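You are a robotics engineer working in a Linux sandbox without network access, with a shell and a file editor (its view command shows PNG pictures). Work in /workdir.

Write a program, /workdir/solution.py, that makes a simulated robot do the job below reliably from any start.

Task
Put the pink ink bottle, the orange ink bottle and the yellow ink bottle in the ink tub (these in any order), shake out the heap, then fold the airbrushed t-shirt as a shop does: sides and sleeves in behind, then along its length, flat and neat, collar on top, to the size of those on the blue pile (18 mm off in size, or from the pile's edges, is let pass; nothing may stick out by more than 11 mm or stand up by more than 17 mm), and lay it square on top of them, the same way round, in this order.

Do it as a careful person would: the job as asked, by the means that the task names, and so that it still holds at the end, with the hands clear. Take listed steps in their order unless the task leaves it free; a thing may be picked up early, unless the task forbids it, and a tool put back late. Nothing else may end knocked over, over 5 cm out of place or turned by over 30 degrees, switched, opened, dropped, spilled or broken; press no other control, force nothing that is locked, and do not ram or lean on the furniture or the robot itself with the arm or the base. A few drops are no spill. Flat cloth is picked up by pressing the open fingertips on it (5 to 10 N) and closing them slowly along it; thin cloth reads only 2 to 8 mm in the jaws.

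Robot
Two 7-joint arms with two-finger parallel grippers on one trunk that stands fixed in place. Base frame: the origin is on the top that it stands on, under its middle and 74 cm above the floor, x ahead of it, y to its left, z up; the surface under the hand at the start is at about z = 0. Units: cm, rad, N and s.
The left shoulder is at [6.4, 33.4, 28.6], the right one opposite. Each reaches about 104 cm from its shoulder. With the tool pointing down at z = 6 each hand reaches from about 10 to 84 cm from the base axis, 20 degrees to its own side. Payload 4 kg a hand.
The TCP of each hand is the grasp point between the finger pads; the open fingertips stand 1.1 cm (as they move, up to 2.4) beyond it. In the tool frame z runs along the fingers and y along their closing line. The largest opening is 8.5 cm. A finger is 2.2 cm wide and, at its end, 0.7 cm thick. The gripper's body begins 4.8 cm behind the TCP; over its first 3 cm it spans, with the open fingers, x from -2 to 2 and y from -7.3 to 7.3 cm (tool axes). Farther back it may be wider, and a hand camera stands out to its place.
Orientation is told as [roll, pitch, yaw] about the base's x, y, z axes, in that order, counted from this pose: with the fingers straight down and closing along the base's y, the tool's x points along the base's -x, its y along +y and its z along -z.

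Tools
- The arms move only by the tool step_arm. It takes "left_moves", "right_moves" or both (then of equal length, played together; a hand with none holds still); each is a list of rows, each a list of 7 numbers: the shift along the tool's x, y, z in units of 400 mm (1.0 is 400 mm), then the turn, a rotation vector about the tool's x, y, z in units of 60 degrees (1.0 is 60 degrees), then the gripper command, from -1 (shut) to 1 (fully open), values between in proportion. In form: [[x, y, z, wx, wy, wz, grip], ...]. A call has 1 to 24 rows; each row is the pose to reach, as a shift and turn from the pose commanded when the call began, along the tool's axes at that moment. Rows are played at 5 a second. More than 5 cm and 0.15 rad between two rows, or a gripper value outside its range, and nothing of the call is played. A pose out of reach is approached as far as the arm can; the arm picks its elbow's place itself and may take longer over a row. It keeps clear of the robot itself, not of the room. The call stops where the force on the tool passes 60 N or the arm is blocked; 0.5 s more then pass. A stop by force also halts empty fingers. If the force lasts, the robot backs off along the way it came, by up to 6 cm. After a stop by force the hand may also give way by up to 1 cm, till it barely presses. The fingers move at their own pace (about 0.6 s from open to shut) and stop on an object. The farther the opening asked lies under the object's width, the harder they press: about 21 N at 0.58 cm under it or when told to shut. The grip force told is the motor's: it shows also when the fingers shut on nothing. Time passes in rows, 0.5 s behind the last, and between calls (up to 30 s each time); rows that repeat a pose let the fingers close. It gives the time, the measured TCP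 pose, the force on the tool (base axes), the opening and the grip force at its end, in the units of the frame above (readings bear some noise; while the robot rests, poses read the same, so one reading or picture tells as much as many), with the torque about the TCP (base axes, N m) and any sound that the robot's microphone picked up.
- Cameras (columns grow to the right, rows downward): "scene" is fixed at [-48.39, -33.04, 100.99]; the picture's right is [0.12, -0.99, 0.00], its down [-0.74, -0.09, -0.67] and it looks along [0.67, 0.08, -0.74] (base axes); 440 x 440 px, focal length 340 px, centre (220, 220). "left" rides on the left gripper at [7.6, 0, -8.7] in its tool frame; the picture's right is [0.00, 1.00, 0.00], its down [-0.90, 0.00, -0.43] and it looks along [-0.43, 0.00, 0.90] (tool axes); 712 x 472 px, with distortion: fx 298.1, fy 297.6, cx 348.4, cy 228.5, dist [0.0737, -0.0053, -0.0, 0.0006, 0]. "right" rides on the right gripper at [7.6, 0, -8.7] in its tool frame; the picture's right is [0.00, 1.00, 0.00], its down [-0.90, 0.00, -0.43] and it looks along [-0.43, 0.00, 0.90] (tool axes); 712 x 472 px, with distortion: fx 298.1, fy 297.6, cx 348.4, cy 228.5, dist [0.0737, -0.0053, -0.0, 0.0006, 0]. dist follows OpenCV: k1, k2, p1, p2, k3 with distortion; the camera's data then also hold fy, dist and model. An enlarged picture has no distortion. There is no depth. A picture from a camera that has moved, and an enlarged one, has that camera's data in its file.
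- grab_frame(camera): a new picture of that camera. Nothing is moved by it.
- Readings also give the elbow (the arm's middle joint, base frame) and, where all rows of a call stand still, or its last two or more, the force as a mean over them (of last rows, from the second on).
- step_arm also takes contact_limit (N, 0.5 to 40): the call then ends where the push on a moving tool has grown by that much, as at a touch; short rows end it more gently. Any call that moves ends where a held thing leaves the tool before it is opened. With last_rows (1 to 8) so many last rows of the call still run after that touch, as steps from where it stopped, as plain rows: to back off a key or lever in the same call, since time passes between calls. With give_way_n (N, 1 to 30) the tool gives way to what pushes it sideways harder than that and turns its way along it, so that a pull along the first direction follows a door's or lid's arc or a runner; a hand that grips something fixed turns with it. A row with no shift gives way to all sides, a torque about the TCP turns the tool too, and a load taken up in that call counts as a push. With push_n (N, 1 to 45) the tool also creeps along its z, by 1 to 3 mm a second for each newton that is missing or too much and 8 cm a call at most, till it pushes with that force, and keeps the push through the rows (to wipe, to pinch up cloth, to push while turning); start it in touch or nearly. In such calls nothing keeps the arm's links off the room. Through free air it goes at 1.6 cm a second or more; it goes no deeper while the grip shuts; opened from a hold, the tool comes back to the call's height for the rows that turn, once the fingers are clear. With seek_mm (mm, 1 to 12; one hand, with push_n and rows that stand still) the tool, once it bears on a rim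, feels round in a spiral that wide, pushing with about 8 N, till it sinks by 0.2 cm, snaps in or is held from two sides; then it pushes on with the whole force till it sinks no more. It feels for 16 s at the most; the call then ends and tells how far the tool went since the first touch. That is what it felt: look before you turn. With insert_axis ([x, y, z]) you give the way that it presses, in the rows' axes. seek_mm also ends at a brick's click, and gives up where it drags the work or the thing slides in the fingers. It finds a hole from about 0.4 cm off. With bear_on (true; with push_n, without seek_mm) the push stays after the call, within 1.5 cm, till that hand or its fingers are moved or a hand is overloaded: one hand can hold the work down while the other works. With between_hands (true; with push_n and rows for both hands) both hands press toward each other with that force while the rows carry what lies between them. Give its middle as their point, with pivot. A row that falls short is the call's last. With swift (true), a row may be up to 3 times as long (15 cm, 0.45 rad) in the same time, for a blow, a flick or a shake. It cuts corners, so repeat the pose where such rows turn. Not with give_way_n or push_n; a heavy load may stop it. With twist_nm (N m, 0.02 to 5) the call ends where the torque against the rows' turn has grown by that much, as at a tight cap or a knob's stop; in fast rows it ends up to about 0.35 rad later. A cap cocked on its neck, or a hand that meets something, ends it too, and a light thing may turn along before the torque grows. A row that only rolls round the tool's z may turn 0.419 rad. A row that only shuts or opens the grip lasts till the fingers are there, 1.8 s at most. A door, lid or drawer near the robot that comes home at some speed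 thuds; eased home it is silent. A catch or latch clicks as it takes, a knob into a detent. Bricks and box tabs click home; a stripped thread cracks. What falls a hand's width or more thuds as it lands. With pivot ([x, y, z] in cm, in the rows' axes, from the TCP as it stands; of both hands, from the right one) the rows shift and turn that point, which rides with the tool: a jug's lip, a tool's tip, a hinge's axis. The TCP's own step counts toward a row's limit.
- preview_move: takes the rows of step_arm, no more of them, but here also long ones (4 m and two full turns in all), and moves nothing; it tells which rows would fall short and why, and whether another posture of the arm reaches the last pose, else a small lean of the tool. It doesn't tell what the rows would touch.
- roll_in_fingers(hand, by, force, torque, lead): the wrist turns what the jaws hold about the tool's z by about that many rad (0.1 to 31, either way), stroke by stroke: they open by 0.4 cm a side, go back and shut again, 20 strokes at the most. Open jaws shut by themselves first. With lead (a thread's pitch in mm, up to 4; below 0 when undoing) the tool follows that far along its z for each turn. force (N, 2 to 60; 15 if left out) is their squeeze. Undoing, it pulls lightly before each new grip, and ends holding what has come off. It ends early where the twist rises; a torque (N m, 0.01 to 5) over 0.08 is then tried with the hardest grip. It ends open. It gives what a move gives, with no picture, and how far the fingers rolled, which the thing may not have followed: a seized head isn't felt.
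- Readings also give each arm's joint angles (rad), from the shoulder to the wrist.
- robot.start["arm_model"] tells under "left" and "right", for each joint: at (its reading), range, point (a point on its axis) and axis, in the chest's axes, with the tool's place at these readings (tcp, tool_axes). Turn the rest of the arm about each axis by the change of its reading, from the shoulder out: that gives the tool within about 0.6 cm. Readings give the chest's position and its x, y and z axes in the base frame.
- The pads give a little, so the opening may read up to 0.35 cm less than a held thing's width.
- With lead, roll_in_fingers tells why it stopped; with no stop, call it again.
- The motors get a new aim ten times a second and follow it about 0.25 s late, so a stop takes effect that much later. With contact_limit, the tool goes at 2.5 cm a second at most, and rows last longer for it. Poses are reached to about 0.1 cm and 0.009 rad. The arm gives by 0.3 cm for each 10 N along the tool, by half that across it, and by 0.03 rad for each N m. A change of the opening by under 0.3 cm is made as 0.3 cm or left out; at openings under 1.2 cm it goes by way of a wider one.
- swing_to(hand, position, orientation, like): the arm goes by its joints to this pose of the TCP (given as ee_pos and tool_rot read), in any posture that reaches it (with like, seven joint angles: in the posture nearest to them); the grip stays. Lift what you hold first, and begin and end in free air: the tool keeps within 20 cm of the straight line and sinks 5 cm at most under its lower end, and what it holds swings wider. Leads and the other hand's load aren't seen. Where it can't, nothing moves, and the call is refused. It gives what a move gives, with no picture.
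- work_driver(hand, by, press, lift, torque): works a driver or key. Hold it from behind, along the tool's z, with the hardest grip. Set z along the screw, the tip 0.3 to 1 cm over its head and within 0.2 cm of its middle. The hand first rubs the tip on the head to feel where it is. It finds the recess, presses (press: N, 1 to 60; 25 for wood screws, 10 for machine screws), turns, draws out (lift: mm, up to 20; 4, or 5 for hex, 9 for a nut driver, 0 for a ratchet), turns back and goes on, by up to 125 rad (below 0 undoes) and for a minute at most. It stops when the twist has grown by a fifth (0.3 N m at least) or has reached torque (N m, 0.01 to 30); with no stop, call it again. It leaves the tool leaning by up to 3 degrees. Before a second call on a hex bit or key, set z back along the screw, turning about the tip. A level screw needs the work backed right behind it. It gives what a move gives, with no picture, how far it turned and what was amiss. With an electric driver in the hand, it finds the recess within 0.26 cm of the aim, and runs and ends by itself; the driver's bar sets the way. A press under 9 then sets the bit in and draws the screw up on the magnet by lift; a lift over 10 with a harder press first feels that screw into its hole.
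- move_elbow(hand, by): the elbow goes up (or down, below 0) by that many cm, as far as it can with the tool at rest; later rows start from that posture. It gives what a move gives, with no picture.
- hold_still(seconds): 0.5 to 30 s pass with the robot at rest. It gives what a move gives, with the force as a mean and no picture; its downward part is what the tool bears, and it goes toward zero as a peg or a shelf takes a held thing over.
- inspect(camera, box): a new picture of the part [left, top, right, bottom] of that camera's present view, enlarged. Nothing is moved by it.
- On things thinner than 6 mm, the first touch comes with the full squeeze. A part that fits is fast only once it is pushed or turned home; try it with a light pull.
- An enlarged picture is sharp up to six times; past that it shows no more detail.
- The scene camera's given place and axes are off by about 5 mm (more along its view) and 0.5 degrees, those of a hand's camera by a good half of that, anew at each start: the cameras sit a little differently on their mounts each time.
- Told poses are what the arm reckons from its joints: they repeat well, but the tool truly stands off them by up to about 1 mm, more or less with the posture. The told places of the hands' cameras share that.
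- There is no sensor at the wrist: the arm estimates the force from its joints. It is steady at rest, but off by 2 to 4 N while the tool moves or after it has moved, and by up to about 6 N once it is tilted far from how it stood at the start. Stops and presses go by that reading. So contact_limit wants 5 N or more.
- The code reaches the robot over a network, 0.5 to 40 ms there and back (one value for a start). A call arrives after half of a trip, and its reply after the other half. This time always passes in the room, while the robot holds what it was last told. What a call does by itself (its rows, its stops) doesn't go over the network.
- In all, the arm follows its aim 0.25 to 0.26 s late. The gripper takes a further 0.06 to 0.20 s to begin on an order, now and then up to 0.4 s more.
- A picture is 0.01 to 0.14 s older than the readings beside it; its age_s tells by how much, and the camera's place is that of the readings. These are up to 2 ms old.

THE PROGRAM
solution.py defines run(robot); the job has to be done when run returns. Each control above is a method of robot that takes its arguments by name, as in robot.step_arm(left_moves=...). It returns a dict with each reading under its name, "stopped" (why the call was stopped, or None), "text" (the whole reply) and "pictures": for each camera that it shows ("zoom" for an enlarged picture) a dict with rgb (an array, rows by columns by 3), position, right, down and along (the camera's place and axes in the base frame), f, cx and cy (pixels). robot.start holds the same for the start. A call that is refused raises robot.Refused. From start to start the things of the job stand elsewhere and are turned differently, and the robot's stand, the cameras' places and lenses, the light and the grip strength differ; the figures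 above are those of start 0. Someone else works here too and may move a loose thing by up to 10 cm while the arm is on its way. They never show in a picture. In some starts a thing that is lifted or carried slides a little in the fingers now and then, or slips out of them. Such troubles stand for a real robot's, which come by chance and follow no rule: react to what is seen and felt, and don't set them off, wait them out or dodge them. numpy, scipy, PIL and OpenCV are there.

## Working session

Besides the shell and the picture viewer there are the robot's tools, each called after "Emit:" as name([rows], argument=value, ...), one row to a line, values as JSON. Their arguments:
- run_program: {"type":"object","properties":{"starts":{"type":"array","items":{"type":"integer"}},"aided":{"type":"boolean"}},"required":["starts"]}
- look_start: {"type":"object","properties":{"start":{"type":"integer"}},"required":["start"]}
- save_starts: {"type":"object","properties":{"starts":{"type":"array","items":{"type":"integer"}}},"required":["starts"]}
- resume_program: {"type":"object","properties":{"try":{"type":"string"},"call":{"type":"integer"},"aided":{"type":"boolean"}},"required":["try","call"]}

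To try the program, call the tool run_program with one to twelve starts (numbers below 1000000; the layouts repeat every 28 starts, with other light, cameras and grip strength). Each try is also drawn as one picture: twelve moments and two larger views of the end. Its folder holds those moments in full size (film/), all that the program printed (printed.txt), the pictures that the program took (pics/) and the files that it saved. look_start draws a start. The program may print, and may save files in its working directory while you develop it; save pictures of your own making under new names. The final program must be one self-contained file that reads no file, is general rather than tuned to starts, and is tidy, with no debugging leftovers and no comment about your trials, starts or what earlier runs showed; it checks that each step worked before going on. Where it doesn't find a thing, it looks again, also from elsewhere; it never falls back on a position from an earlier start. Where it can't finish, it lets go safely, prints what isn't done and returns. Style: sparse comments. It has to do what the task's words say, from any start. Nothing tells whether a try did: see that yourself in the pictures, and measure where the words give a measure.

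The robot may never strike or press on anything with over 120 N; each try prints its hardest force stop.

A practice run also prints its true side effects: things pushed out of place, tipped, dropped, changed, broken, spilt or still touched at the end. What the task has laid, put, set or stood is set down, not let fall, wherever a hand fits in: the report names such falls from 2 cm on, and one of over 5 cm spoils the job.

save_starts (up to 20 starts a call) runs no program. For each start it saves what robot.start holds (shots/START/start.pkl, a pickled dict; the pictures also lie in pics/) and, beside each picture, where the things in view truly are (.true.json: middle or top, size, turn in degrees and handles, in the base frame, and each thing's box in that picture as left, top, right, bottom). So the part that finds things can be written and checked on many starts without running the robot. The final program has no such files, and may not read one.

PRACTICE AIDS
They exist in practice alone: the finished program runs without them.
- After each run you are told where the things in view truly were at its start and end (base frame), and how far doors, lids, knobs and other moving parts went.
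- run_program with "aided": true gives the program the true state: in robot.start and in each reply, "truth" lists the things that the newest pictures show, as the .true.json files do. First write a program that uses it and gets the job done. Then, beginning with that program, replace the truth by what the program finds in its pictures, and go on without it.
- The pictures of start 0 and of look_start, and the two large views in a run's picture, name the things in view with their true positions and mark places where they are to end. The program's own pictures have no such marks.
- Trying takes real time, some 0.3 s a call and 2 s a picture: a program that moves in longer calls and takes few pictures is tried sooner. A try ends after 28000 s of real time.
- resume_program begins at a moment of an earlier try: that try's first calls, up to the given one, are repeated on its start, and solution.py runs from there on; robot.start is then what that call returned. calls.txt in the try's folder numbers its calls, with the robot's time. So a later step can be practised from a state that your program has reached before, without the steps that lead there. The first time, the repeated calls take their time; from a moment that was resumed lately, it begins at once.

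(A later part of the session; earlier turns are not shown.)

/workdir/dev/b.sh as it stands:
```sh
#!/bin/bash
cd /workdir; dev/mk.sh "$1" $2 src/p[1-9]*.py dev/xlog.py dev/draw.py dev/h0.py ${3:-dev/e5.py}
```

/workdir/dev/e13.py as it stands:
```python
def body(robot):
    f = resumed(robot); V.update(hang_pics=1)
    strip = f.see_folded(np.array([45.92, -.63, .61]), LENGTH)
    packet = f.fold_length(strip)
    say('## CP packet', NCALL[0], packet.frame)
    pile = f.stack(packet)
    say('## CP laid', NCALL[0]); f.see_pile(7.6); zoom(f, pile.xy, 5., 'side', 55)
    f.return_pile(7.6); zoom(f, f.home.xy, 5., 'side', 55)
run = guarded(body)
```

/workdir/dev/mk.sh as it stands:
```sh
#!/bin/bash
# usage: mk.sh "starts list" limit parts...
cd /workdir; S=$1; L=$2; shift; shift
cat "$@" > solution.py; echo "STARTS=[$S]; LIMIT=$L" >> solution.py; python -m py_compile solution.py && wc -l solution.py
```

```bash
cd /workdir; dev/b.sh 24 3000 dev/e13.py; timeout 300 python dev/fake.py 24 2>&1 | tail -15; cat src/p4*.py src/p5*.py
```

```text
2651 solution.py
error GiveUp('the pile is not in sight')

# ---------------------------------------------------------------- the things on the bench

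TUB_SIZE, TUB_HEIGHT = np.array([15., 13.]), 4.5
PILE_SIZE, PILE_HEIGHT = np.array([23., 21.]), 4.1  # the size only starts the search
BOTTLE_RADIUS, BOTTLE_HEIGHT = 1.8, 9.9


def standing(xy):
    return Block([*xy, 0], [0, 0], BOTTLE_HEIGHT + .4, BOTTLE_RADIUS)


def find_tub(room, views, near):
    grid = Grid(near, 16, .3)
    evidence = np.minimum(*(Mosaic(grid, views, z)(lambda view: 1. * view.grey() - view.bench()) for z in (.3, TUB_HEIGHT)))
    evidence[room.bench.distance(grid.xy) > 0] = 0
    tub, match = fit_rectangle(grid, evidence, TUB_SIZE, TUB_HEIGHT)
    return tub if match > .4 else None


def find_pile(views, near, height=PILE_HEIGHT):
    """The top shirt of the pile, its frame pointing from the print to the collar, and how clearly it was seen."""
    grid = Grid(near, 24, .25)
    mosaic = Mosaic(grid, views, height - 1.4)
    cloth = mosaic(lambda view: np.maximum(view.shirt(), ~view.bench() & (view.light < 4.2)))
    pile, match = fit_rectangle(grid, (2 * cloth - 1) * mosaic.seen, PILE_SIZE, height + .2, True)
    printed = (mosaic(View.inked) > .5) & (pile.distance(grid.xy) < 0)
    if grid.area(printed) < 25:
        return pile, 0.
    quarters = np.round(wrap(angle(pile.xy - grid.xy[printed].mean(0)) - pile.frame[2]) / (np.pi / 2))
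    pile.frame[2] += quarters * np.pi / 2
    pile.size = pile.size[::-1] if quarters % 2 else pile.size
    return pile, match


def find_things(room, views):
    """Enters the pile, the heap, the tub and the rags in the room; returns what was not found."""
    grid = Grid(room.bench.corners(), 2, .5)
    mosaic, on_bench = Mosaic(grid, views, 2.), room.bench.distance(grid.xy) < 1
    blue = grid.opened((mosaic(View.shirt_blue) > .7) & on_bench, 1.)
    inked = (mosaic(View.inked) > .5) & on_bench
    shirts = []
    for part in grid.parts(grid.opened(blue | inked, 2.5), 70):
        if grid.area(part & blue) > 100:
            shirts.append(part)
        else:
            whole = ndimage.binary_dilation(part, iterations=12, mask=inked)
            room.things[f'rag {len(room.things)}'] = Lump(grid.outline(whole), 5.5)
    piles = [find_pile(views, grid.xy[part].mean(0)) for part in shirts]
    if piles and max(match for _, match in piles) > .4:
        room.things['pile'] = max(piles, key=lambda found: found[1])[0]
        heaps = [part for part in shirts if room.things['pile'].distance(grid.xy[part].mean(0)) > 0]
        if heaps:
            room.things['heap'] = Lump(grid.outline(heaps[0]), 9.)
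    grey = np.minimum(mosaic(View.grey), 1 - 4 * mosaic(View.bench)) > .5
    for part in grid.parts(grid.opened(grey & (room.bench.distance(grid.xy) < -3), 2.), 50):
        tub = find_tub(room, views, grid.xy[part].mean(0))
        if tub:
            room.things['tub'] = tub
            break
    spot_bottles(room, views, INKS)
    return [name for name in ('pile', 'heap', 'tub', *INKS) if name not in room.things]


def ink_spot(room, view, ink):
    """The pixel in the middle of a bottle's coloured body, or None."""
    _, _, stats, pixels = cv2.connectedComponentsWithStats(view.inked(ink).astype(np.uint8))
    coloured = [thing for name, thing in room.things.items() if name.startswith(('pile', 'heap', 'rag'))]
    for i in 1 + np.argsort(-stats[1:, 4])[:8]:
        point, low = at_height(view.ground(pixels[i], 5.), 5.), view.ground(pixels[i], 3.)
        area = stats[i, 4] * (norm(point - view.position) / view.focal[0]) ** 2
        around = point + np.array([[1.5, 0, 0], [-1.5, 0, 0], [0, 1.5, 0], [0, -1.5, 0]])
        if (2.5 < area < 28 and view.sees(around).all() and room.bench.distance(point) < 0
                and all(thing.distance(low) > 1.5 for thing in coloured)):
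            return pixels[i]
    return None


def spot_bottles(room, views, inks):
    """Enters each bottle, as standing, where its best view shows it; returns the inks that were seen."""
    seen = []
    for ink in inks:
        places, quality = [], []
        for view in views:
            pixel = ink_spot(room, view, ink)
            if pixel is not None:
                xy = view.ground(pixel, 5.)
                places.append(xy + .5 * unit(xy - view.position[:2]))
                quality.append(view.ray(pixel)[2] ** 4 * 20 / view.position[2])
        if places:
            votes = (norm(np.array(places)[:, None] - places) < 4).sum(1)
            room.things[ink] = standing(places[np.argmax(votes + quality)])
            seen.append(ink)
    return seen


def look_round(rig):
    """Maps the bench and everything on it."""
    views = [rig.view(camera, rig.robot.start['pictures'][camera]) for camera in ('scene', *HANDS)]
    rig.room = Room(*find_bench(views))
    rig.unwind()
    views += [rig.view(hand) for hand in HANDS]
    for thorough in (.55, .9, 1.3):
        rig.survey(views, thorough)
        rig.room, rig.posts = Room(*find_bench(views)), {}
        missing = find_things(rig.room, views)
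        if not missing:
            return
    raise Failed('not found: ' + ', '.join(missing))


# ---------------------------------------------------------------- the bottles

TUB_SPOTS = np.array([[-3.4, -2.4], [3.4, -2.4], [0., 2.6]])
BOTTLE_LEANS = np.array([-.785, -.6, -.45, -.3, -.15, 0., .15, .3, .45, .6, .785, .95])
BOTTLE_HOLD, HOVER = 7., 13.


def rate_holds(room, hand, options, ignore):
    margin = np.minimum(room.margin(hand, options, ignore=ignore), room.margin(hand, changed(options, (0, 0, HOVER))))
    return np.minimum(margin, 4) + 4 * np.minimum(margin - 1, 0) - .3 * np.abs(options[..., 3] - azimuth(hand, options))


def upright_holds(room, hand, xy, z, opening, ignore):
    """For each lean of the hand, the score and the state of its best hold on a bottle that stands at xy."""
    yaw = azimuth(hand, xy) + np.arange(-2.6, 2.61, .13)
    options = state(xy, z, yaw, BOTTLE_LEANS[:, None, None] * heading(yaw), opening)
    score = rate_holds(room, hand, options, ignore)
    return score.max(1), options[np.arange(len(options)), score.argmax(1)]


def bottle_holds(room, hand, ink):
    """As upright_holds; a lying bottle is taken aslant, so that the opposite slant stands it up."""
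    bottle = room.things[ink]
    if bottle.height > BOTTLE_HEIGHT:
        return upright_holds(room, hand, bottle.xy, BOTTLE_HOLD, 6., (ink,))
    az = azimuth(hand, bottle.xy)
    yaw = az + wrap(bottle.frame[2] + np.pi * (BOTTLE_LEANS < 0) - az)
    options = state(to_world(bottle.frame, [1., 0.]), 2.55, yaw, -.785 * heading(bottle.frame[2]), 6.)
    return rate_holds(room, hand, options, (ink,)) - 99 * (np.abs(BOTTLE_LEANS) != .785), options


def plan_bottle(room, inks, spots):
    """The bottle to move next, the hand, the spot in the tub, and the states that take it and set it down."""
    options = []
    for hand in HANDS:
        puts = {spot: upright_holds(room, hand, to_world(room.things['tub'].frame, TUB_SPOTS[spot]), BOTTLE_HOLD + .4, 5., ())
                for spot in spots}
        for ink in inks:
            ease, takes = bottle_holds(room, hand, ink)
            for spot, (put_ease, put) in puts.items():
                score = ease + put_ease - 2 * np.abs(BOTTLE_LEANS)
                best = score.argmax()
                options.append((score[best], ink, hand, spot, takes[best], put[best], best))
    score, *plan = max(options, key=lambda option: option[0])
    if score < -12:
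        raise Failed('no hand can move the bottles')
    return plan


def find_bottle(rig, ink, near):
    """Looks for a bottle from two sides, which tells whether it stands or lies."""
    room, sightings, posts = rig.room, [], []
    for reach in (10, 10, 22, 40, 40):
        points = at_height(near + reach * product([-1, 0, 1], [-1, 0, 1]), 3.)
        view = rig.look(points[room.bench.distance(points) < 3], avoid=posts, apart=28.)
        posts.append(view.post)
        pixel = ink_spot(room, view, ink)
        if pixel is not None:
            sightings.append((view, pixel))
            near = view.ground(pixel, 4.)
        if len(sightings) == 2:
            break
    else:
        raise Failed(f'the {ink} bottle is not in sight')
    views = [view for view, _ in sightings]
    spread = [norm(np.subtract(*(view.ground(pixel, z) for view, pixel in sightings))) for z in (2.6, 6.2)]
    if spread[1] < spread[0]:
        spot_bottles(room, views, [ink])
        return
    body = np.mean([view.ground(pixel, 2.6) for view, pixel in sightings], 0)
    turns = np.arange(72) * np.pi / 36
    inside, outside = product(np.arange(-5.4, 3.3, .6), [-1.2, 0, 1.2]), product(np.arange(-5.4, 5.6, 1.), [-2.5, 2.5])
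    frames = at_height(np.broadcast_to(body, (72, 2)), turns)[:, None]
    score = sum(sign * view.sample(view.bench(), at_height(to_world(frames, local), BOTTLE_RADIUS)).mean(1)
                for view in views for sign, local in ((-1, inside), (1, np.vstack([outside, [[5., 0]] * 6]))))
    turn = angle((np.exp(20 * (score - score.max()))[:, None] * heading(turns)).sum(0))
    room.things[ink] = Block([*body - heading(turn), turn], [BOTTLE_HEIGHT - 2, 1.6], 2 * BOTTLE_RADIUS, 1.)


def find_tub_again(rig, view=None):
    """Updates the tub's place, with the bottles in it; returns how far it has moved."""
    room = rig.room
    old = room.things['tub']
    tub = view and find_tub(room, [view], old.xy)
    if not tub or norm(tub.xy - old.xy) > 2:
        around = at_height(old.xy + 14 * product([-1, 0, 1], [-1, 0, 1]), 2.)
        hands = [hand for hand in HANDS if rig.aim[hand][6] > 3]
        tub = find_tub(room, [rig.look(around, hands), rig.view('scene'), *([view] if view else [])], old.xy)
    if not tub:
        raise Failed('the tub is not in sight')
    if norm(tub.xy - old.xy) < 2:
        return 0.
    tub.frame[2] = old.frame[2] + wrap(2 * (tub.frame[2] - old.frame[2])) / 2
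    for ink in INKS:
        if ink in room.things and old.distance(room.things[ink].xy) < 0:
            room.things[ink] = standing(to_world(tub.frame, to_local(old.frame, room.things[ink].xy)))
    room.things['tub'] = tub
    return norm(tub.corners() - old.corners()).max()


def take_bottle(rig, ink, hand, take):
    """Picks a bottle up; False if things are not where they were."""
    room = rig.room
    rig.travel(hand, changed(take, (0, 0, HOVER), opening=OPEN), floor=18.)
    before = {name: room.things[name] for name in INKS}
    if before[ink].height > BOTTLE_HEIGHT:
        seen = spot_bottles(room, [rig.view(hand)], [name for name in INKS if before[name].height > BOTTLE_HEIGHT])
        if ink not in seen:
            find_bottle(rig, ink, before[ink].xy)
        if ink not in seen or any(norm(room.things[name].xy - before[name].xy) > 2 for name in seen):
            return False
        take = changed(take, room.things[ink].xy - take[:2])
    rig.settle(hand)
    stopped = rig.play(rig.script(hand).to({hand: [changed(take, (0, 0, 7)), take]}, 3.))
    if not stopped:
        rig.play(rig.script(hand).by(opening=0.).wait(3))
    if stopped or abs(rig.width(hand) - 2 * BOTTLE_RADIUS) > .5:
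        raise Failed(f'the {ink} bottle was missed')
    return True


def set_bottle(rig, ink, hand, spot, lean):
    """Carries the held bottle over the tub and stands it on its spot."""
    room = rig.room
    for _ in range(3):
        xy = to_world(room.things['tub'].frame, TUB_SPOTS[spot])
        put = upright_holds(room, hand, xy, BOTTLE_HOLD + .4, 5., ())[1][lean]
        rig.travel(hand, changed(put, (0, 0, HOVER), opening=0.), floor=BOTTLE_HOLD + HOVER)
        view = rig.view(hand)
        view.hiders = np.vstack([view.hiders, [[*changed(rig.aim[hand], (0, 0, z))[:3], 2.3] for z in (-6, -4, -2, 0, 2)]])
        if find_tub_again(rig, view) < 1.5 and norm(rig.aim[hand][:2] - xy) < 1:
            break
    put[:2] = to_world(room.things['tub'].frame, TUB_SPOTS[spot])
    rig.settle(hand)
    rig.play(rig.script(hand).to({hand: [changed(put, (0, 0, 9), opening=0.), changed(put, (0, 0, 2.5), opening=0.)]}))
    rig.play(rig.script(hand).by(z=put[2] - 1.8, step=.4), contact_limit=6)
    rig.play(rig.script(hand).by(opening=5.).wait(2).by((0, 0, HOVER)).by(opening=OPEN).wait(2))
    room.things[ink] = standing(put[:2])
    if not spot_bottles(room, [rig.view(hand)], [ink]) or room.things['tub'].distance(room.things[ink].xy) > -1:
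        raise Failed(f'the {ink} bottle is not in the tub')


def tidy_bottles(rig):
    room = rig.room
    for _ in range(14):
        tub = room.things['tub']
        inks = [ink for ink in INKS if tub.distance(room.things[ink].xy) > -1]
        if not inks:
            return
        gaps = np.min([room.things[ink].distance(to_world(tub.frame, TUB_SPOTS)) for ink in INKS], 0)
        ink, hand, spot, take, _, lean = plan_bottle(room, inks, np.argsort(-gaps)[:len(inks)])
        try:
            if take_bottle(rig, ink, hand, take):
                del room.things[ink]
                rig.play(rig.script(hand).by(z=BOTTLE_HOLD + HOVER + .4))
                set_bottle(rig, ink, hand, spot, lean)
        except Failed as trouble:
            print('Looking for the bottle again:', trouble)
            near = rig.aim[hand][:2].copy() if isinstance(trouble, Slipped) or ink not in room.things else room.things[ink].xy
            rig.let_go(hand, BOTTLE_HOLD)
            room.things[ink] = standing(near)
            find_bottle(rig, ink, near)
    raise Failed('the bottles are not all in the tub')

# ---------------------------------------------------------------- seeing the shirt

# The open shirt: x runs from the hem to the collar. This is its left half.
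HALF_SHIRT = np.array([[0, 0], [0, 17.1], [28.9, 17.7], [28.3, 21.9], [37, 27.2], [44.4, 14.9], [47.5, 6.7], [48.5, 5.6], [47.4, 0]])
HEM_CORNER, SLEEVE_TIP, SHOULDER_SEAM = HALF_SHIRT[[1, 4, 5]]
PRINT_AT, PRINT_RADIUS = np.array([28.5, 0.]), 8.


def resampled(polygon, step):
    closed = np.vstack([polygon, polygon[:1]])
    along = np.r_[0, np.cumsum(norm(np.diff(closed, axis=0)))]
    steps = np.arange(0, along[-1], step)
    return np.column_stack([np.interp(steps, along, closed[:, i]) for i in (0, 1)])


class Shape:
    """A region of a grid, with its outline (anticlockwise, a point each cm) and the distance from that."""

    def __init__(self, grid, mask):
        self.grid, self.mask, self.area = grid, mask, grid.area(mask)
        self.field = ndimage.gaussian_filter(grid.depth(mask), .7)
        self.slope = np.gradient(ndimage.gaussian_filter(self.field, .6 / grid.cell), grid.cell)
        outline = ndimage.gaussian_filter1d(grid.outline(mask), 1.5, axis=0, mode='wrap')
        self.outline = resampled(outline if (perp(outline) * np.roll(outline, -1, 0)).sum() > 0 else outline[::-1], 1.)

    def depth(self, xy):
        return self.grid.sample(self.field, xy, -20.)

    def inward(self, xy):
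        return unit(np.stack([self.grid.sample(slope, xy) for slope in self.slope], -1))

    def edge(self, start, direction, reach=9.):
        """Where a ray from inside leaves the region, or None."""
        ray = start + np.arange(0, reach, .1)[:, None] * direction
        outside = self.depth(ray) < 0
        return ray[outside.argmax()] if outside.any() and not outside[0] else None


def pattern():
    polygon = np.vstack([HALF_SHIRT, HALF_SHIRT[-2:0:-1] * [1, -1]])
    grid = Grid(polygon, 15, .25)
    corners = np.round((polygon - grid.origin) / grid.cell)[:, ::-1].astype(np.int32)
    return Shape(grid, cv2.fillPoly(np.zeros(grid.xy.shape[:2], np.uint8), [corners], 1) > 0)


PATTERN = pattern()


class Match:
    """A pose of the open shirt's pattern, and which points of its outline the seen outline bears out."""

    def __init__(self, shirt, frame):
        self.frame = frame = np.array(frame)
        normals = PATTERN.inward(PATTERN.outline)
        for tolerance in (1.6, 1.3, 1., 1., .8, .8, .8):
            points, turned = to_world(frame, PATTERN.outline), to_world([0, 0, frame[2]], normals)
            depth, inward = shirt.depth(points), shirt.inward(points)
            self.fits = np.exp(-.5 * (depth / tolerance) ** 2) * ((inward * turned).sum(1) > .8) * (np.abs(depth) < 2 * tolerance)
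            slope = np.column_stack([inward, (inward * perp(points - frame[:2])).sum(1)]) * self.fits[:, None]
            frame -= np.linalg.solve(slope.T @ slope + np.diag([.3, .3, 100.]), slope.T @ (depth * self.fits))
        self.stray = 4. * (PATTERN.depth(to_local(frame, shirt.samples)) < -1.2).sum()
        self.score = self.fits.sum() - .12 * self.stray
        self.print_seen = (norm(to_local(frame, shirt.printed) - PRINT_AT) < PRINT_RADIUS + 3).sum() * shirt.grid.cell ** 2

    def near(self, point, radius):
        """The share of the outline round a point of the pattern that fits."""
        return self.fits[norm(PATTERN.outline - point) < radius].mean()

    def flat_side(self, side):
        """Whether that side lies out flat, from the hem corner by the sleeve to the shoulder."""
        parts = ((HEM_CORNER, 8, .55), ([16, 17.4], 8, .65), (SLEEVE_TIP, 8, .5), ([46, 10], 5, .5))
        return all(self.near(np.multiply(point, [1, side]), radius) > least for point, radius, least in parts)


class Shirt(Shape):
    """The shirt as seen from above."""

    def __init__(self, room, views, near, z=.5):
        grid = Grid(near, 32, .3)
        blocks = [thing for name, thing in room.things.items() if name not in (*HANDS, 'mast')]
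        mosaic = Mosaic(grid, views, z, blocks)
        blue, inset = mosaic(View.shirt_blue), -room.bench.distance(grid.xy)
        cloth = np.where(inset > 1, mosaic(View.shirt) > .42, (blue > .7) & (inset > -4))
        cloth, blue = grid.opened(grid.closed(cloth, .6), .6), blue > .7
        parts = sorted(grid.parts(cloth, 25), key=lambda part: -(part & blue).sum())
        if not parts or grid.area(parts[0] & blue) < 20:
            raise Failed('the shirt is not in sight')
        super().__init__(grid, ndimage.binary_fill_holes(parts[0]))
        self.printed = grid.xy[grid.opened(mosaic(View.inked) > .5, .6) & self.mask]
        spots = product(*(np.arange(low, high, 2.) for low, high in zip(self.outline.min(0), self.outline.max(0))))
        self.samples = spots[self.depth(spots) > 0]
        self.views, self.z = views, z

    def unseen_rim(self, room):
        """Points next to the shirt that the hands' cameras have not seen."""
        rim = self.outline - 1.5 * self.inward(self.outline)
        rim = at_height(rim[room.free(rim) > 2.5], .5)
        return rim[~np.any([view.sees(rim) for view in self.views if view.hand], 0)]

    def tips(self):
        """The corners of the outline: (point, inward direction, share of a disc round it that is cloth)."""
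        disc = product(np.arange(-4.5, 4.6, .5), np.arange(-4.5, 4.6, .5))
        disc = disc[norm(disc) < 4.6]
        inside = self.depth(self.outline[:, None] + disc) > 0
        share = inside.mean(1)
        corner = (share == ndimage.minimum_filter1d(share, 9, mode='wrap')) & (share < .41)
        return [(self.outline[i], unit(disc[inside[i]].mean(0)), share[i]) for i in np.flatnonzero(corner)]

    def match(self):
        """The pose of the open shirt that explains most of the outline."""
        chords = []
        for outline, step in ((self.outline, 2), (PATTERN.outline, 1)):
            a, b = outline[::step], np.roll(outline, -12, 0)[::step]
            chords.append(((a + b) / 2, angle(b - a), norm(b - a)))
        (middle, turn, length), (own_middle, own_turn, own_length) = chords
        i, j = np.nonzero(np.abs(length[:, None] - own_length) < 1.)
        turn = turn[i] - own_turn[j]
        frames = at_height(to_world(at_height(middle[i], turn), -own_middle[j]), turn)
        score = 3 * np.exp(-.5 * (self.depth(to_world(frames[:, None], PATTERN.outline[::3])) / 1.2) ** 2).sum(1)
        frames, score = frames[np.argsort(-score)[:900]], np.sort(score)[::-1][:900]
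        score = score - .12 * 16 * (PATTERN.depth(to_local(frames[:, None], self.samples[::4])) < -2).sum(1)
        matches = []
        for _ in range(20):
            best = frames[score.argmax()]
            matches.append(Match(self, best))
            score[(norm(to_world(frames, PRINT_AT) - to_world(best, PRINT_AT)) < 2.5) & (np.abs(wrap(frames[:, 2] - best[2])) < .12)] = -1e3
        return max(matches, key=lambda match: match.score + .1 * min(match.print_seen, 150))


def see_shirt(rig, near, z):
    """Looks at the shirt where it should be, then round about, then all over the bench."""
    room, views = rig.room, []
    near = near[room.bench.distance(near) < 4]
    for search in range(3):
        if search == 0 and len(near):
            views.append(rig.look(at_height(near, z)))
        else:
            rig.survey(views, .5 * search)
            near = room.bench.corners()
        try:
            shirt = Shirt(room, views + [rig.view('scene')], near, z)
            break
        except Failed:
            shirt = None
    if shirt is None:
        raise Failed('the shirt is not in sight')
    for _ in range(3):
        rim = shirt.unseen_rim(room)
        if len(rim) < 2:
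            break
        around = (shirt.outline - 2 * shirt.inward(shirt.outline))[::8]
        beyond = rim[:, :2] - 5 * shirt.inward(rim)
        points = np.vstack([around, beyond[np.linspace(0, len(rim) - 1, len(around)).astype(int)]])
        views.append(rig.look(at_height(points, 0.), avoid=[view.post for view in views]))
        shirt = Shirt(room, views + shirt.views[-1:], shirt.outline, z)
    return shirt
```

```bash
cd /workdir; cat src/p6*.py
```

```text
# ---------------------------------------------------------------- planning what the hands do with cloth

class Reach:
    """Rasters of the free part of the bench, and of how easily each hand gets to a place or pinches there."""
    HEIGHTS, CLOSINGS = (3., 30., 55., 72.), 12

    def __init__(self, room):
        self.room, self.grid = room, Grid(room.bench.corners(), 18, 3.)
        self.ease, self.pinch_ease, self.fine = {}, {}, Grid(room.bench.corners(), 18, 1.)
        posts = [room.things[name].distance(self.fine.xy) for name in (*HANDS, 'mast')]
        self.space = np.minimum(room.free(self.fine.xy, ignore=('pile',)), np.min(posts, 0) - 2)
        self.kept_free = room.things['pile']
        self.headroom = np.min(posts + [room.wall_gap(self.fine.xy)], 0) - 2
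        spots = to_world(room.bench.frame, product(*(np.arange(-half, half, 2.) for half in room.bench.size / 2)))
        self.spots = spots[room.free(spots, ignore=('pile',)) > 1]
        self.frames = np.concatenate([at_height(self.spots, room.bench.frame[2] + turn) for turn in np.arange(36) * np.pi / 18])
        near = room.bench.distance(self.grid.xy) < 18
        for hand in HANDS:
            az = azimuth(hand, self.grid.xy[near])
            for z in self.HEIGHTS:
                leans = np.arange(-.3, .76, .15) if z < 10 else np.arange(0, 1.6, .25)
                options = state(self.grid.xy[near], z, az, leans[:, None, None] * heading(az), 4.)
                ease = np.minimum(room.margin(hand, options, ignore=('pile',)), 8.) - (z < 10) * 7 * np.abs(leans)[:, None]
                self.ease[hand, z] = np.full(near.shape, -30.)
                self.ease[hand, z][near] = ease.max(0)
            self.pinch_ease[hand] = self.rate_pinches(hand)

    def rate_pinches(self, hand):
        near = (self.room.bench.distance(self.grid.xy) < 4) & (self.ease[hand, 3.] > -8)
        xy, table = self.grid.xy[near], np.full((self.CLOSINGS, *near.shape), -30.)
        az, leans = azimuth(hand, xy), np.array([-.7, -.45, -.22, 0, .22, .45, .7])[:, None]
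        for k in range(2 * self.CLOSINGS):
            yaw = az + wrap(k * np.pi / self.CLOSINGS + np.pi / 2 - az)
            lean = leans[..., None] * heading(yaw)
            margin = self.room.margin(hand, state(xy - 2.2 * lean, 2.5, yaw, lean, 4.5), ignore=('pile',))
            score = np.minimum(margin, 6) - 7 * np.abs(leans) - .3 * np.abs(yaw - az)
            table[k % self.CLOSINGS][near] = np.maximum(table[k % self.CLOSINGS][near], score.max(0))
        table = np.max([table, np.roll(table, 1, 0) - 1, np.roll(table, -1, 0) - 1], 0)
        return np.concatenate([table, table[:1]])

    def free(self, xy, give=0.):
        """The room for cloth to lie here; it may overlap other things by the give, but has to keep off the tub."""
        space = np.minimum(self.fine.sample(self.space, xy, -20.), self.kept_free.distance(xy))
        return np.minimum(space + give, 2 * self.room.things['tub'].distance(xy) - 4)

    def tall(self, xy, overhang):
        """The room for cloth to hang here, which may be that far beyond the bench."""
        return np.minimum(self.fine.sample(self.headroom, xy, -20.), overhang - self.room.bench.distance(xy))

    def of(self, hand, xy, z=3.):
        level = min(self.HEIGHTS, key=lambda height: abs(height - z))
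        return self.grid.sample(self.ease[hand, level], xy, -30.)

    def of_pinch(self, hand, xy, closing):
        index = [closing % np.pi * self.CLOSINGS / np.pi, *((xy - self.grid.origin) / self.grid.cell).T]
        return ndimage.map_coordinates(self.pinch_ease[hand], index, order=1, cval=-30.)

    def of_pair(self, frames, points, closing=None, ends=None, hands=HANDS):
        """For each frame, the ease of pinching two of its points, the first with one of these hands, and of taking them on."""
        options = []
        for first in hands:
            ease = []
            for pair, direction in [(points, closing)] + ([] if ends is None else [(ends, None)]):
                spots = dict(zip((first, OTHER[first]), (to_world(frames, point) for point in pair)))
                ease.append(uncrossed(spots['left'], spots['right']) + 3)
                ease += [self.of(hand, xy) if direction is None else self.of_pinch(hand, xy, frames[:, 2] + direction)
                         for hand, xy in spots.items()]
            options.append(np.min(ease, 0))
        return np.max(options, 0)


def uncrossed(left, right):
    """Positive where the hands can stand at these two points without the arms crossing."""
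    left, right = np.asarray(left)[..., :2], np.asarray(right)[..., :2]
    gaps = []
    for hand, own, foreign in (('left', left, right), ('right', right, left)):
        arm = own - SHOULDER[hand][:2]
        t = np.clip(((foreign - SHOULDER[hand][:2]) * arm).sum(-1) / (1e-6 + (arm ** 2).sum(-1)), 0, 1)
        side = (unit(perp(arm)) * (foreign - own)).sum(-1) * (1 if hand == 'right' else -1)
        gaps.append(norm(SHOULDER[hand][:2] + t[..., None] * arm - foreign) * np.where((side < 0) & (t < 1), -1, 1))
    return np.minimum(*gaps) - 12


def pinches(room, hand, xy, closing, slack, opening, step, ignore):
    """For each way round, the best states that put both fingertips on the point, closing about along a direction.

    The finger that lies ahead in that direction stands higher by the step."""
    found = []
    for flip in (0., np.pi):
        turn, lean = product(np.linspace(-slack, slack, 5), np.arange(-.75, .76, .075)).T
        az = azimuth(hand, xy)
        yaw = az + wrap(closing + np.pi / 2 + flip - az) + turn
        leans = lean[:, None] * heading(yaw) + step / opening * heading(closing + turn)
        tip = tip_length(opening)
        options = state(xy - tip * np.sinc(lean / np.pi)[:, None] * leans,
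                        step / 2 * (1 + 1.4 / opening) + tip * np.cos(norm(leans)) + .9 * np.abs(np.sin(lean)), yaw, leans, opening)
        margin = np.minimum(room.margin(hand, options, ignore=ignore), room.margin(hand, changed(options, (0, 0, 9))))
        score = np.minimum(margin, 6) + 3 * np.minimum(margin - 1, 0) - 7 * np.abs(lean) - 2.5 * np.abs(turn) - .5 * np.abs(yaw - az)
        best = [i for i in np.argsort(-score)[:45] if margin[i] > 0]
        if best:
            found.append((score[best], options[best]))
    return found


def grips(room, points, closings, slack, opening, hands=HANDS, step=0., ignore=()):
    """Ways to pinch one point or two, the first with one of these hands: (score, {hand: state}), in the points' order."""
    def ways(hand, i):
        return pinches(room, hand, points[i], closings[i], slack, opening, step, ignore)

    if len(points) == 1:
        return [(scores[0], {hand: states[0]}) for hand in hands for scores, states in ways(hand, 0)]
    found = []
    for first in hands:
        if uncrossed(*(points if first == 'left' else points[::-1])) > -6:
            for (one, a), (two, b) in itertools.product(ways(first, 0), ways(OTHER[first], 1)):
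                gap = arm_gap(posture(first, a)[1][:, None], posture(OTHER[first], b)[1])
                score = .5 * np.minimum(one[:, None], two) + .25 * (one[:, None] + two) + np.minimum(gap - 3, 0) - 99 * (gap < 0)
                i, j = np.unravel_index(score.argmax(), score.shape)
                if gap[i, j] > 0:
                    found.append((score[i, j], {first: a[i], OTHER[first]: b[j]}))
    return found


def with_leans(room, keys, fixed, wishes=None):
    """The hands' keys with leans that keep them clear of the room and of each other."""
    hands = sorted(keys, key=lambda hand: -norm(keys[hand][-1][:2] - SHOULDER[hand][:2]))
    other = None
    for hand in (hands + hands[:1])[:2 * len(hands) - 1]:
        keys[hand] = fit_leans(room, hand, keys[hand], fixed, other, wish=wishes[hand] if wishes else 0.)[0]
        other = posture(hand, keys[hand])[1]
    return keys


def middle(states):
    return np.mean([tips_of(s) for s in states.values()], 0)


def spread_to(states, span):
    """Two hands' states, moved along the line between them to that distance."""
    centre = middle(states)
    return {hand: changed(s, centre + span / 2 * unit(s[:2] - centre) - s[:2]) for hand, s in states.items()}


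def drawing(drop, run):
    """The way (rows x, z) of a hold that draws its cloth down flat behind it, and ends at x = 0."""
    back = np.minimum(run, [run, .74 * drop + 2, .44 * drop + 2, .14 * drop + 2, 1.5, 0.])
    return np.column_stack([-back, [drop + 1.5, .8 * drop + 1, .5 * drop + 1, .15 * drop + 2, 3.4, 3.]])


def turn_between(starts, ends):
    """How far two hands turn about each other from their starts to their ends, without crossing."""
    return (wrap(angle(ends['left'] - ends['right']) - np.pi / 2)
            - wrap(angle(starts['left'][:2] - starts['right'][:2]) - np.pi / 2))


class Lay:
    """Lifting held cloth, carrying it and letting it down along a way (rows x, z) in a frame.

    drop is how far the cloth hangs down, turn how far the hold is turned while carried (None: as suits the arm).
    The fingers end tilted backward by the tilt, and go on by the stroke after letting go."""

    def __init__(self, starts, frame, turn, drop, way, tilt=0., stroke=0.):
        self.starts, self.frame, self.turn, self.drop, self.way = starts, frame, turn, drop, way
        self.tilt, self.stroke = tilt, stroke
        self.carry, self.rows, self.score = None, None, -np.inf

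    def carry_keys(self, room, bulge):
        """The keys up to where the cloth hangs ready, and the hanging cloth's gap from the robot and the bench's edge."""
        here, ready = middle(self.starts), to_world(self.frame, [self.way[0, 0], 0.])
        halfway = (here + ready) / 2
        via = halfway + bulge * unit(halfway - np.mean([SHOULDER[hand][:2] for hand in self.starts], 0))
        t = np.array([0, 0, 0, .1, .32, .55, .78, 1])[:, None]
        path, keys = (1 - t) ** 2 * here + 2 * t * (1 - t) * via + t * t * ready, {}
        for hand, start in self.starts.items():
            keys[hand] = k = np.repeat(changed(start, opening=0.)[None], len(t), 0)
            if self.turn is None:
                k[:, :2] += path - here
                k[:, 3] = azimuth(hand, path) + (1 - .7 * t[:, 0]) * (start[3] - azimuth(hand, start))
            else:
                k[:, :2] += to_world(at_height(path, t[:, 0] * self.turn), tips_of(start) - here) - tips_of(start)
                k[:, 3] += t[:, 0] * self.turn
        ends = [k[2:, :2] for k in keys.values()]
        sheet = np.linspace(ends[0], ends[-1], 7)
        sheet = np.linspace(sheet[:, :-1], sheet[:, 1:], 3)
        below = [thing.height for thing in room.things.values() if thing.height < 12 and thing.distance(sheet).min() < 12]
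        height = min(max(self.drop + 2.5 + 1.3 * max(below, default=0.), self.way[0, 1] + 1), 76.)
        for k in keys.values():
            k[1:, 2] = np.maximum(k[0, 2], [k[0, 2] + 6, .5 * height, .92 * height] + [height] * 4)
        tall = min(room.things[name].distance(sheet).min() for name in (*HANDS, 'mast'))
        return keys, min(tall - 6, room.wall_gap(sheet).min() - 4, 3 - room.bench.distance(sheet).max(), 0) - .4 * len(below)

    def descent_keys(self, room, ready):
        """The keys down to where the hands let go, and one more for the end of the stroke."""
        way = np.vstack([self.way, self.way[-1] + [self.stroke + 1, .3]])
        path, keys = to_world(self.frame, way * [1, 0]), {}
        for hand, s in ready.items():
            keys[hand] = k = np.repeat(s[None], len(path) + 1, 0)
            k[1:, :3] = at_height(path + s[:2] - middle(ready), way[:, 1])
            if self.turn is None:
                k[:, 3] += azimuth(hand, k) - azimuth(hand, s)
        wish = -self.tilt * np.minimum(np.linspace(0, 1.15, len(path) + 1), 1)[:, None] * heading(self.frame[2])
        return with_leans(room, keys, (0,), dict.fromkeys(keys, wish))

    def rate_descent(self, rig, keys):
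        margin = rig.margin(subdivide(keys), alone=len(keys) == 1).min()
        askew = max(norm(k[-2, 4:6] + self.tilt * heading(self.frame[2])) for k in keys.values())
        return 1.5 * min(margin - 2, 0) - 3 * askew if margin > -.3 else -np.inf

    def work_out(self, rig, span=None):
        """Finds the best way, and scores it: 0 if nothing is tight."""
        room, best = rig.room, -np.inf
        for bulge in (0, 16, 32, -16):
            keys, clear = self.carry_keys(room, bulge)
            if clear < -9 or clear - .01 * abs(bulge) < best:
                continue
            keys = with_leans(room, keys, (0, 1))
            margin = rig.margin(subdivide(keys), alone=len(keys) == 1).min()
            score = clear - .01 * abs(bulge) + 1.5 * min(margin - 2, 0)
            if margin > -.3 and score > best:
                self.carry, best = keys, score
        if self.carry is not None:
            ready = {hand: k[-1] for hand, k in self.carry.items()}
            keys = self.descent_keys(room, spread_to(ready, span) if span else ready)
            best += self.rate_descent(rig, keys)
            self.rows = subdivide({hand: np.vstack([self.carry[hand], keys[hand]]) for hand in keys})
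        return best


def places(reach, footprint, frames=None):
    """The frames where a footprint (rows x, y, give) fits on the bench, and how well."""
    frames = reach.frames if frames is None else frames
    space = np.full(len(frames), 4.)
    for x, y, give in footprint[np.argsort(-norm(footprint[:, :2]))]:
        space = np.minimum(space, reach.free(to_world(frames, [x, y]), give))
        frames, space = frames[space > -2.5], space[space > -2.5]
    return frames, space + 2 * np.minimum(space - 1, 0)


def distinct(frames, score, count, apart=5.):
    """The indices of the best frames that are not alike."""
    score, found = score.copy(), []
    while len(found) < count and len(score) and score.max() > -40:
        found.append(score.argmax())
        best = frames[found[-1]]
        score[(norm(frames[:, :2] - best[:2]) < apart) & (np.abs(wrap(frames[:, 2] - best[2])) < apart / 25)] = -np.inf
    return found


def lay_places(reach, orders, drop, footprint, later, span, side, stroke, neat):
    """Yields the hands, the run, the frames, the hands' ends and the scores of the lays that the rasters allow.

    The footprint is given in the lay's frame with the first of the hands at +y; side -1 is its mirror image.
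    later(frames, side) tells how easy the next step is from there. A short run crumples the cloth's far end."""
    for run, cost in ((drop + 3, 0.), (.76 * drop, 14. if neat else 3.5)):
        tracks = product(np.arange(-.6 * drop, stroke + 1, 5.), [-span / 2 - 1, span / 2 + 1], [30.])
        frames, base = places(reach, np.maximum(np.vstack([footprint * [1, side, 1], tracks]), [-run, -99, 0]))
        if not len(frames):
            continue
        ease, back = later(frames, side), heading(frames[:, 2])
        base = base - cost + np.minimum(ease, 5) - 5 + np.minimum(ease - 1, 0)
        for hands in orders:
            ends = {hand: to_world(frames, [0, sign * side * span / 2]) for hand, sign in zip(hands, (1, -1))}
            ease = [reach.of(hand, xy - share * run * back, z) for hand, xy in ends.items()
                    for share, z in ((0, 3), (.55, .5 * drop), (1, drop + 6))]
            ease += [*reach.tall(np.linspace(ends[hands[0]], ends[hands[-1]], 9) - run * back, 11. if span else 3.)]
            if len(hands) == 2:
                ease += [uncrossed(ends['left'] - s * back, ends['right'] - s * back) for s in (0, run)]
            ease = np.min(ease, 0)
            yield hands, run, frames, ends, base + np.minimum(ease, 5) + 2 * np.minimum(ease - 2, 0)


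def plan_lay(rig, reach, holds, drop, footprint, later, span=0., sides=(1,), stroke=0., neat=False):
    """Chooses a hold, a place for the cloth and the way there."""
    options, orders = [], sorted({tuple(starts) for _, starts in holds})
    if not holds:
        raise Failed('the shirt is out of reach')
    for side in sides:
        for hands, run, frames, ends, base in lay_places(reach, orders, drop, footprint, later, span, side, stroke, neat):
            for hold_score, starts in (hold for hold in holds if tuple(hold[1]) == hands):
                score = base + hold_score - .025 * norm(frames[:, :2] - run * heading(frames[:, 2]) - middle(starts))
                if span:
                    turn = turn_between(starts, ends)
                    roll = np.max([np.abs(starts[hand][3] + turn - azimuth(hand, ends[hand])) for hand in hands], 0)
                    score -= .7 * np.abs(turn) + 25 * np.maximum(roll - 2.4, 0)
                options += [(score[i], Lay(starts, frames[i], turn[i] if span else None, drop, drawing(drop, run), stroke=stroke))
                            for i in distinct(frames, score, 6)]
    best = None
    for score, lay in sorted(options, key=lambda option: -option[0])[:24]:
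        if score < (best.score + 1 if best else -40):
            break
        lay.score = score + lay.work_out(rig, span)
        if lay.score > (best.score if best else -40):
            best = lay
    if best is None:
        raise Failed('no place to lay the shirt')
    return best


def riding(s, frames):
    """The states of a hand that keeps its place on a thing which moves through these frames."""
    turns = frames[:, 2] - frames[0, 2]
    keys = np.repeat(s[..., None, :], len(frames), -2)
    keys[..., :2] = to_world(frames, to_local(frames[0], keys))
    keys[..., 3] += turns
    keys[..., 4:6] = to_world(at_height(0 * frames[:, :2], turns), keys[..., 4:6])
    return keys


def plan_slide(room, frames, spots, z, ignore=()):
    """The score and the keys of hands that press on these spots of a thing and take it through the frames."""
    def ways(hand, spot):
        xy = to_world(frames[0], spot)
        yaw, lean = product(azimuth(hand, xy) + np.arange(-2.4, 2.5, .3), np.arange(-.6, .61, .15)).T
        leans, tip = lean[:, None] * heading(yaw), tip_length(8.)
        keys = riding(state(xy - tip * leans, z + tip * np.cos(lean) + .9 * np.abs(np.sin(lean)), yaw, leans, 8.), frames)
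        margin = room.margin(hand, keys, ignore=ignore).min(1)
        score = np.minimum(margin, 5) - 99 * (margin < 0) - 6 * np.abs(lean) - .3 * np.abs(keys[..., 3] - azimuth(hand, keys)).max(1)
        return [(score[i], keys[i]) for i in np.argsort(-score)[:6]]

    options = []
    for hands in (HANDS, HANDS[::-1]):
        for choice in itertools.product(*map(ways, hands, spots)):
            keys = {hand: k for hand, (_, k) in zip(hands, choice)}
            gap = arm_gap(*(posture(hand, k)[1] for hand, k in keys.items())).min() if len(keys) == 2 else 9.
            options.append((min(score for score, _ in choice) + min(gap - 3, 0) - 99 * (gap < 0), keys))
    return max(options, key=lambda option: option[0])


class Routes:
    """The ways on which hands that press on some spots of a flat thing can slide it to a goal: (frame, score)."""
    LINK = 3.8

    def __init__(self, reach, frames, fit, spots, goals):
        self.room, self.spots = reach.room, spots
        ease = np.concatenate([reach.of_pair(frames, spots, hands=[hand]) if len(spots) == 2 else reach.of(hand, frames)
                               for hand in HANDS])
        fit, layers = np.tile(fit, 2), np.repeat([0, 1], len(frames))
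        usable = (ease > 0) & (fit > -3.5)
        self.frames, self.layers = np.tile(frames, (2, 1))[usable], layers[usable]
        toll = (1 + np.maximum(3 - fit, 0) + .7 * np.maximum(5 - ease, 0))[usable]
        points, count = self.embedded(self.frames, self.layers), len(self.frames)
        self.tree = spatial.cKDTree(points)
        i, j = self.tree.query_pairs(self.LINK, output_type='ndarray').T
        links = [(i, j, .006 * norm(points[i] - points[j]) * (toll[i] + toll[j]) + .8 * (self.layers[i] != self.layers[j]))]
        for (goal, score), layer in itertools.product(goals, (0, 1)):
            distance, node = self.tree.query(self.embedded(goal, layer))
            if distance < 1:
                links.append(([count], [node], [max(6 - score, .01)]))
        i, j, weight = map(np.concatenate, zip(*links))
        graph = sparse.csr_matrix((weight, (i, j)), (count + 1, count + 1))
        self.cost, self.following = dijkstra(graph, False, count, True)

    def embedded(self, frames, layers):
        return np.concatenate([at_height(frames, layers * (self.LINK - .05)), 14 * heading(frames[..., 2])], -1)

    def entry(self, frames, count=1):
        """For each frame, the score of the best route from there, and its first node."""
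        distance, nodes = np.concatenate([self.tree.query(self.embedded(frames, layer), np.arange(count) + 1, distance_upper_bound=14)
                                          for layer in (0, 1)], -1)
        nodes = nodes.astype(int)
        score = np.maximum(5 - self.cost[nodes] - .25 * distance, -30.)
        return score.max(-1), np.take_along_axis(nodes, score.argmax(-1)[..., None], -1)[..., 0]

    def leg(self, frame):
        """The keys of the next slide from a frame."""
        score, node = self.entry(frame, 200)
        if score <= -30:
            raise Failed('the shirt cannot be slid anywhere')
        nodes = [node]
        while self.following[nodes[-1]] < len(self.frames) and self.layers[self.following[nodes[-1]]] == self.layers[node]:
            nodes.append(self.following[nodes[-1]])
        way = np.vstack([frame, self.frames[nodes]])
        way[:, 2] = np.unwrap(way[:, 2])
        for _ in range(8):
            way[1:-1] = (way[:-2] + 2 * way[1:-1] + way[2:]) / 4
        options = []
        for share in (1., .75, .5, .3):
            part = way[:max(2, round(share * len(way)))]
            part = part[np.unique(np.linspace(0, len(part) - 1, 10).round().astype(int))]
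            score, keys = plan_slide(self.room, part, self.spots, 1.2)
            options.append((score + 8 * share, keys))
        score, keys = max(options, key=lambda option: option[0])
        if score < -20:
            raise Failed('the shirt cannot be slid on')
        return keys
```

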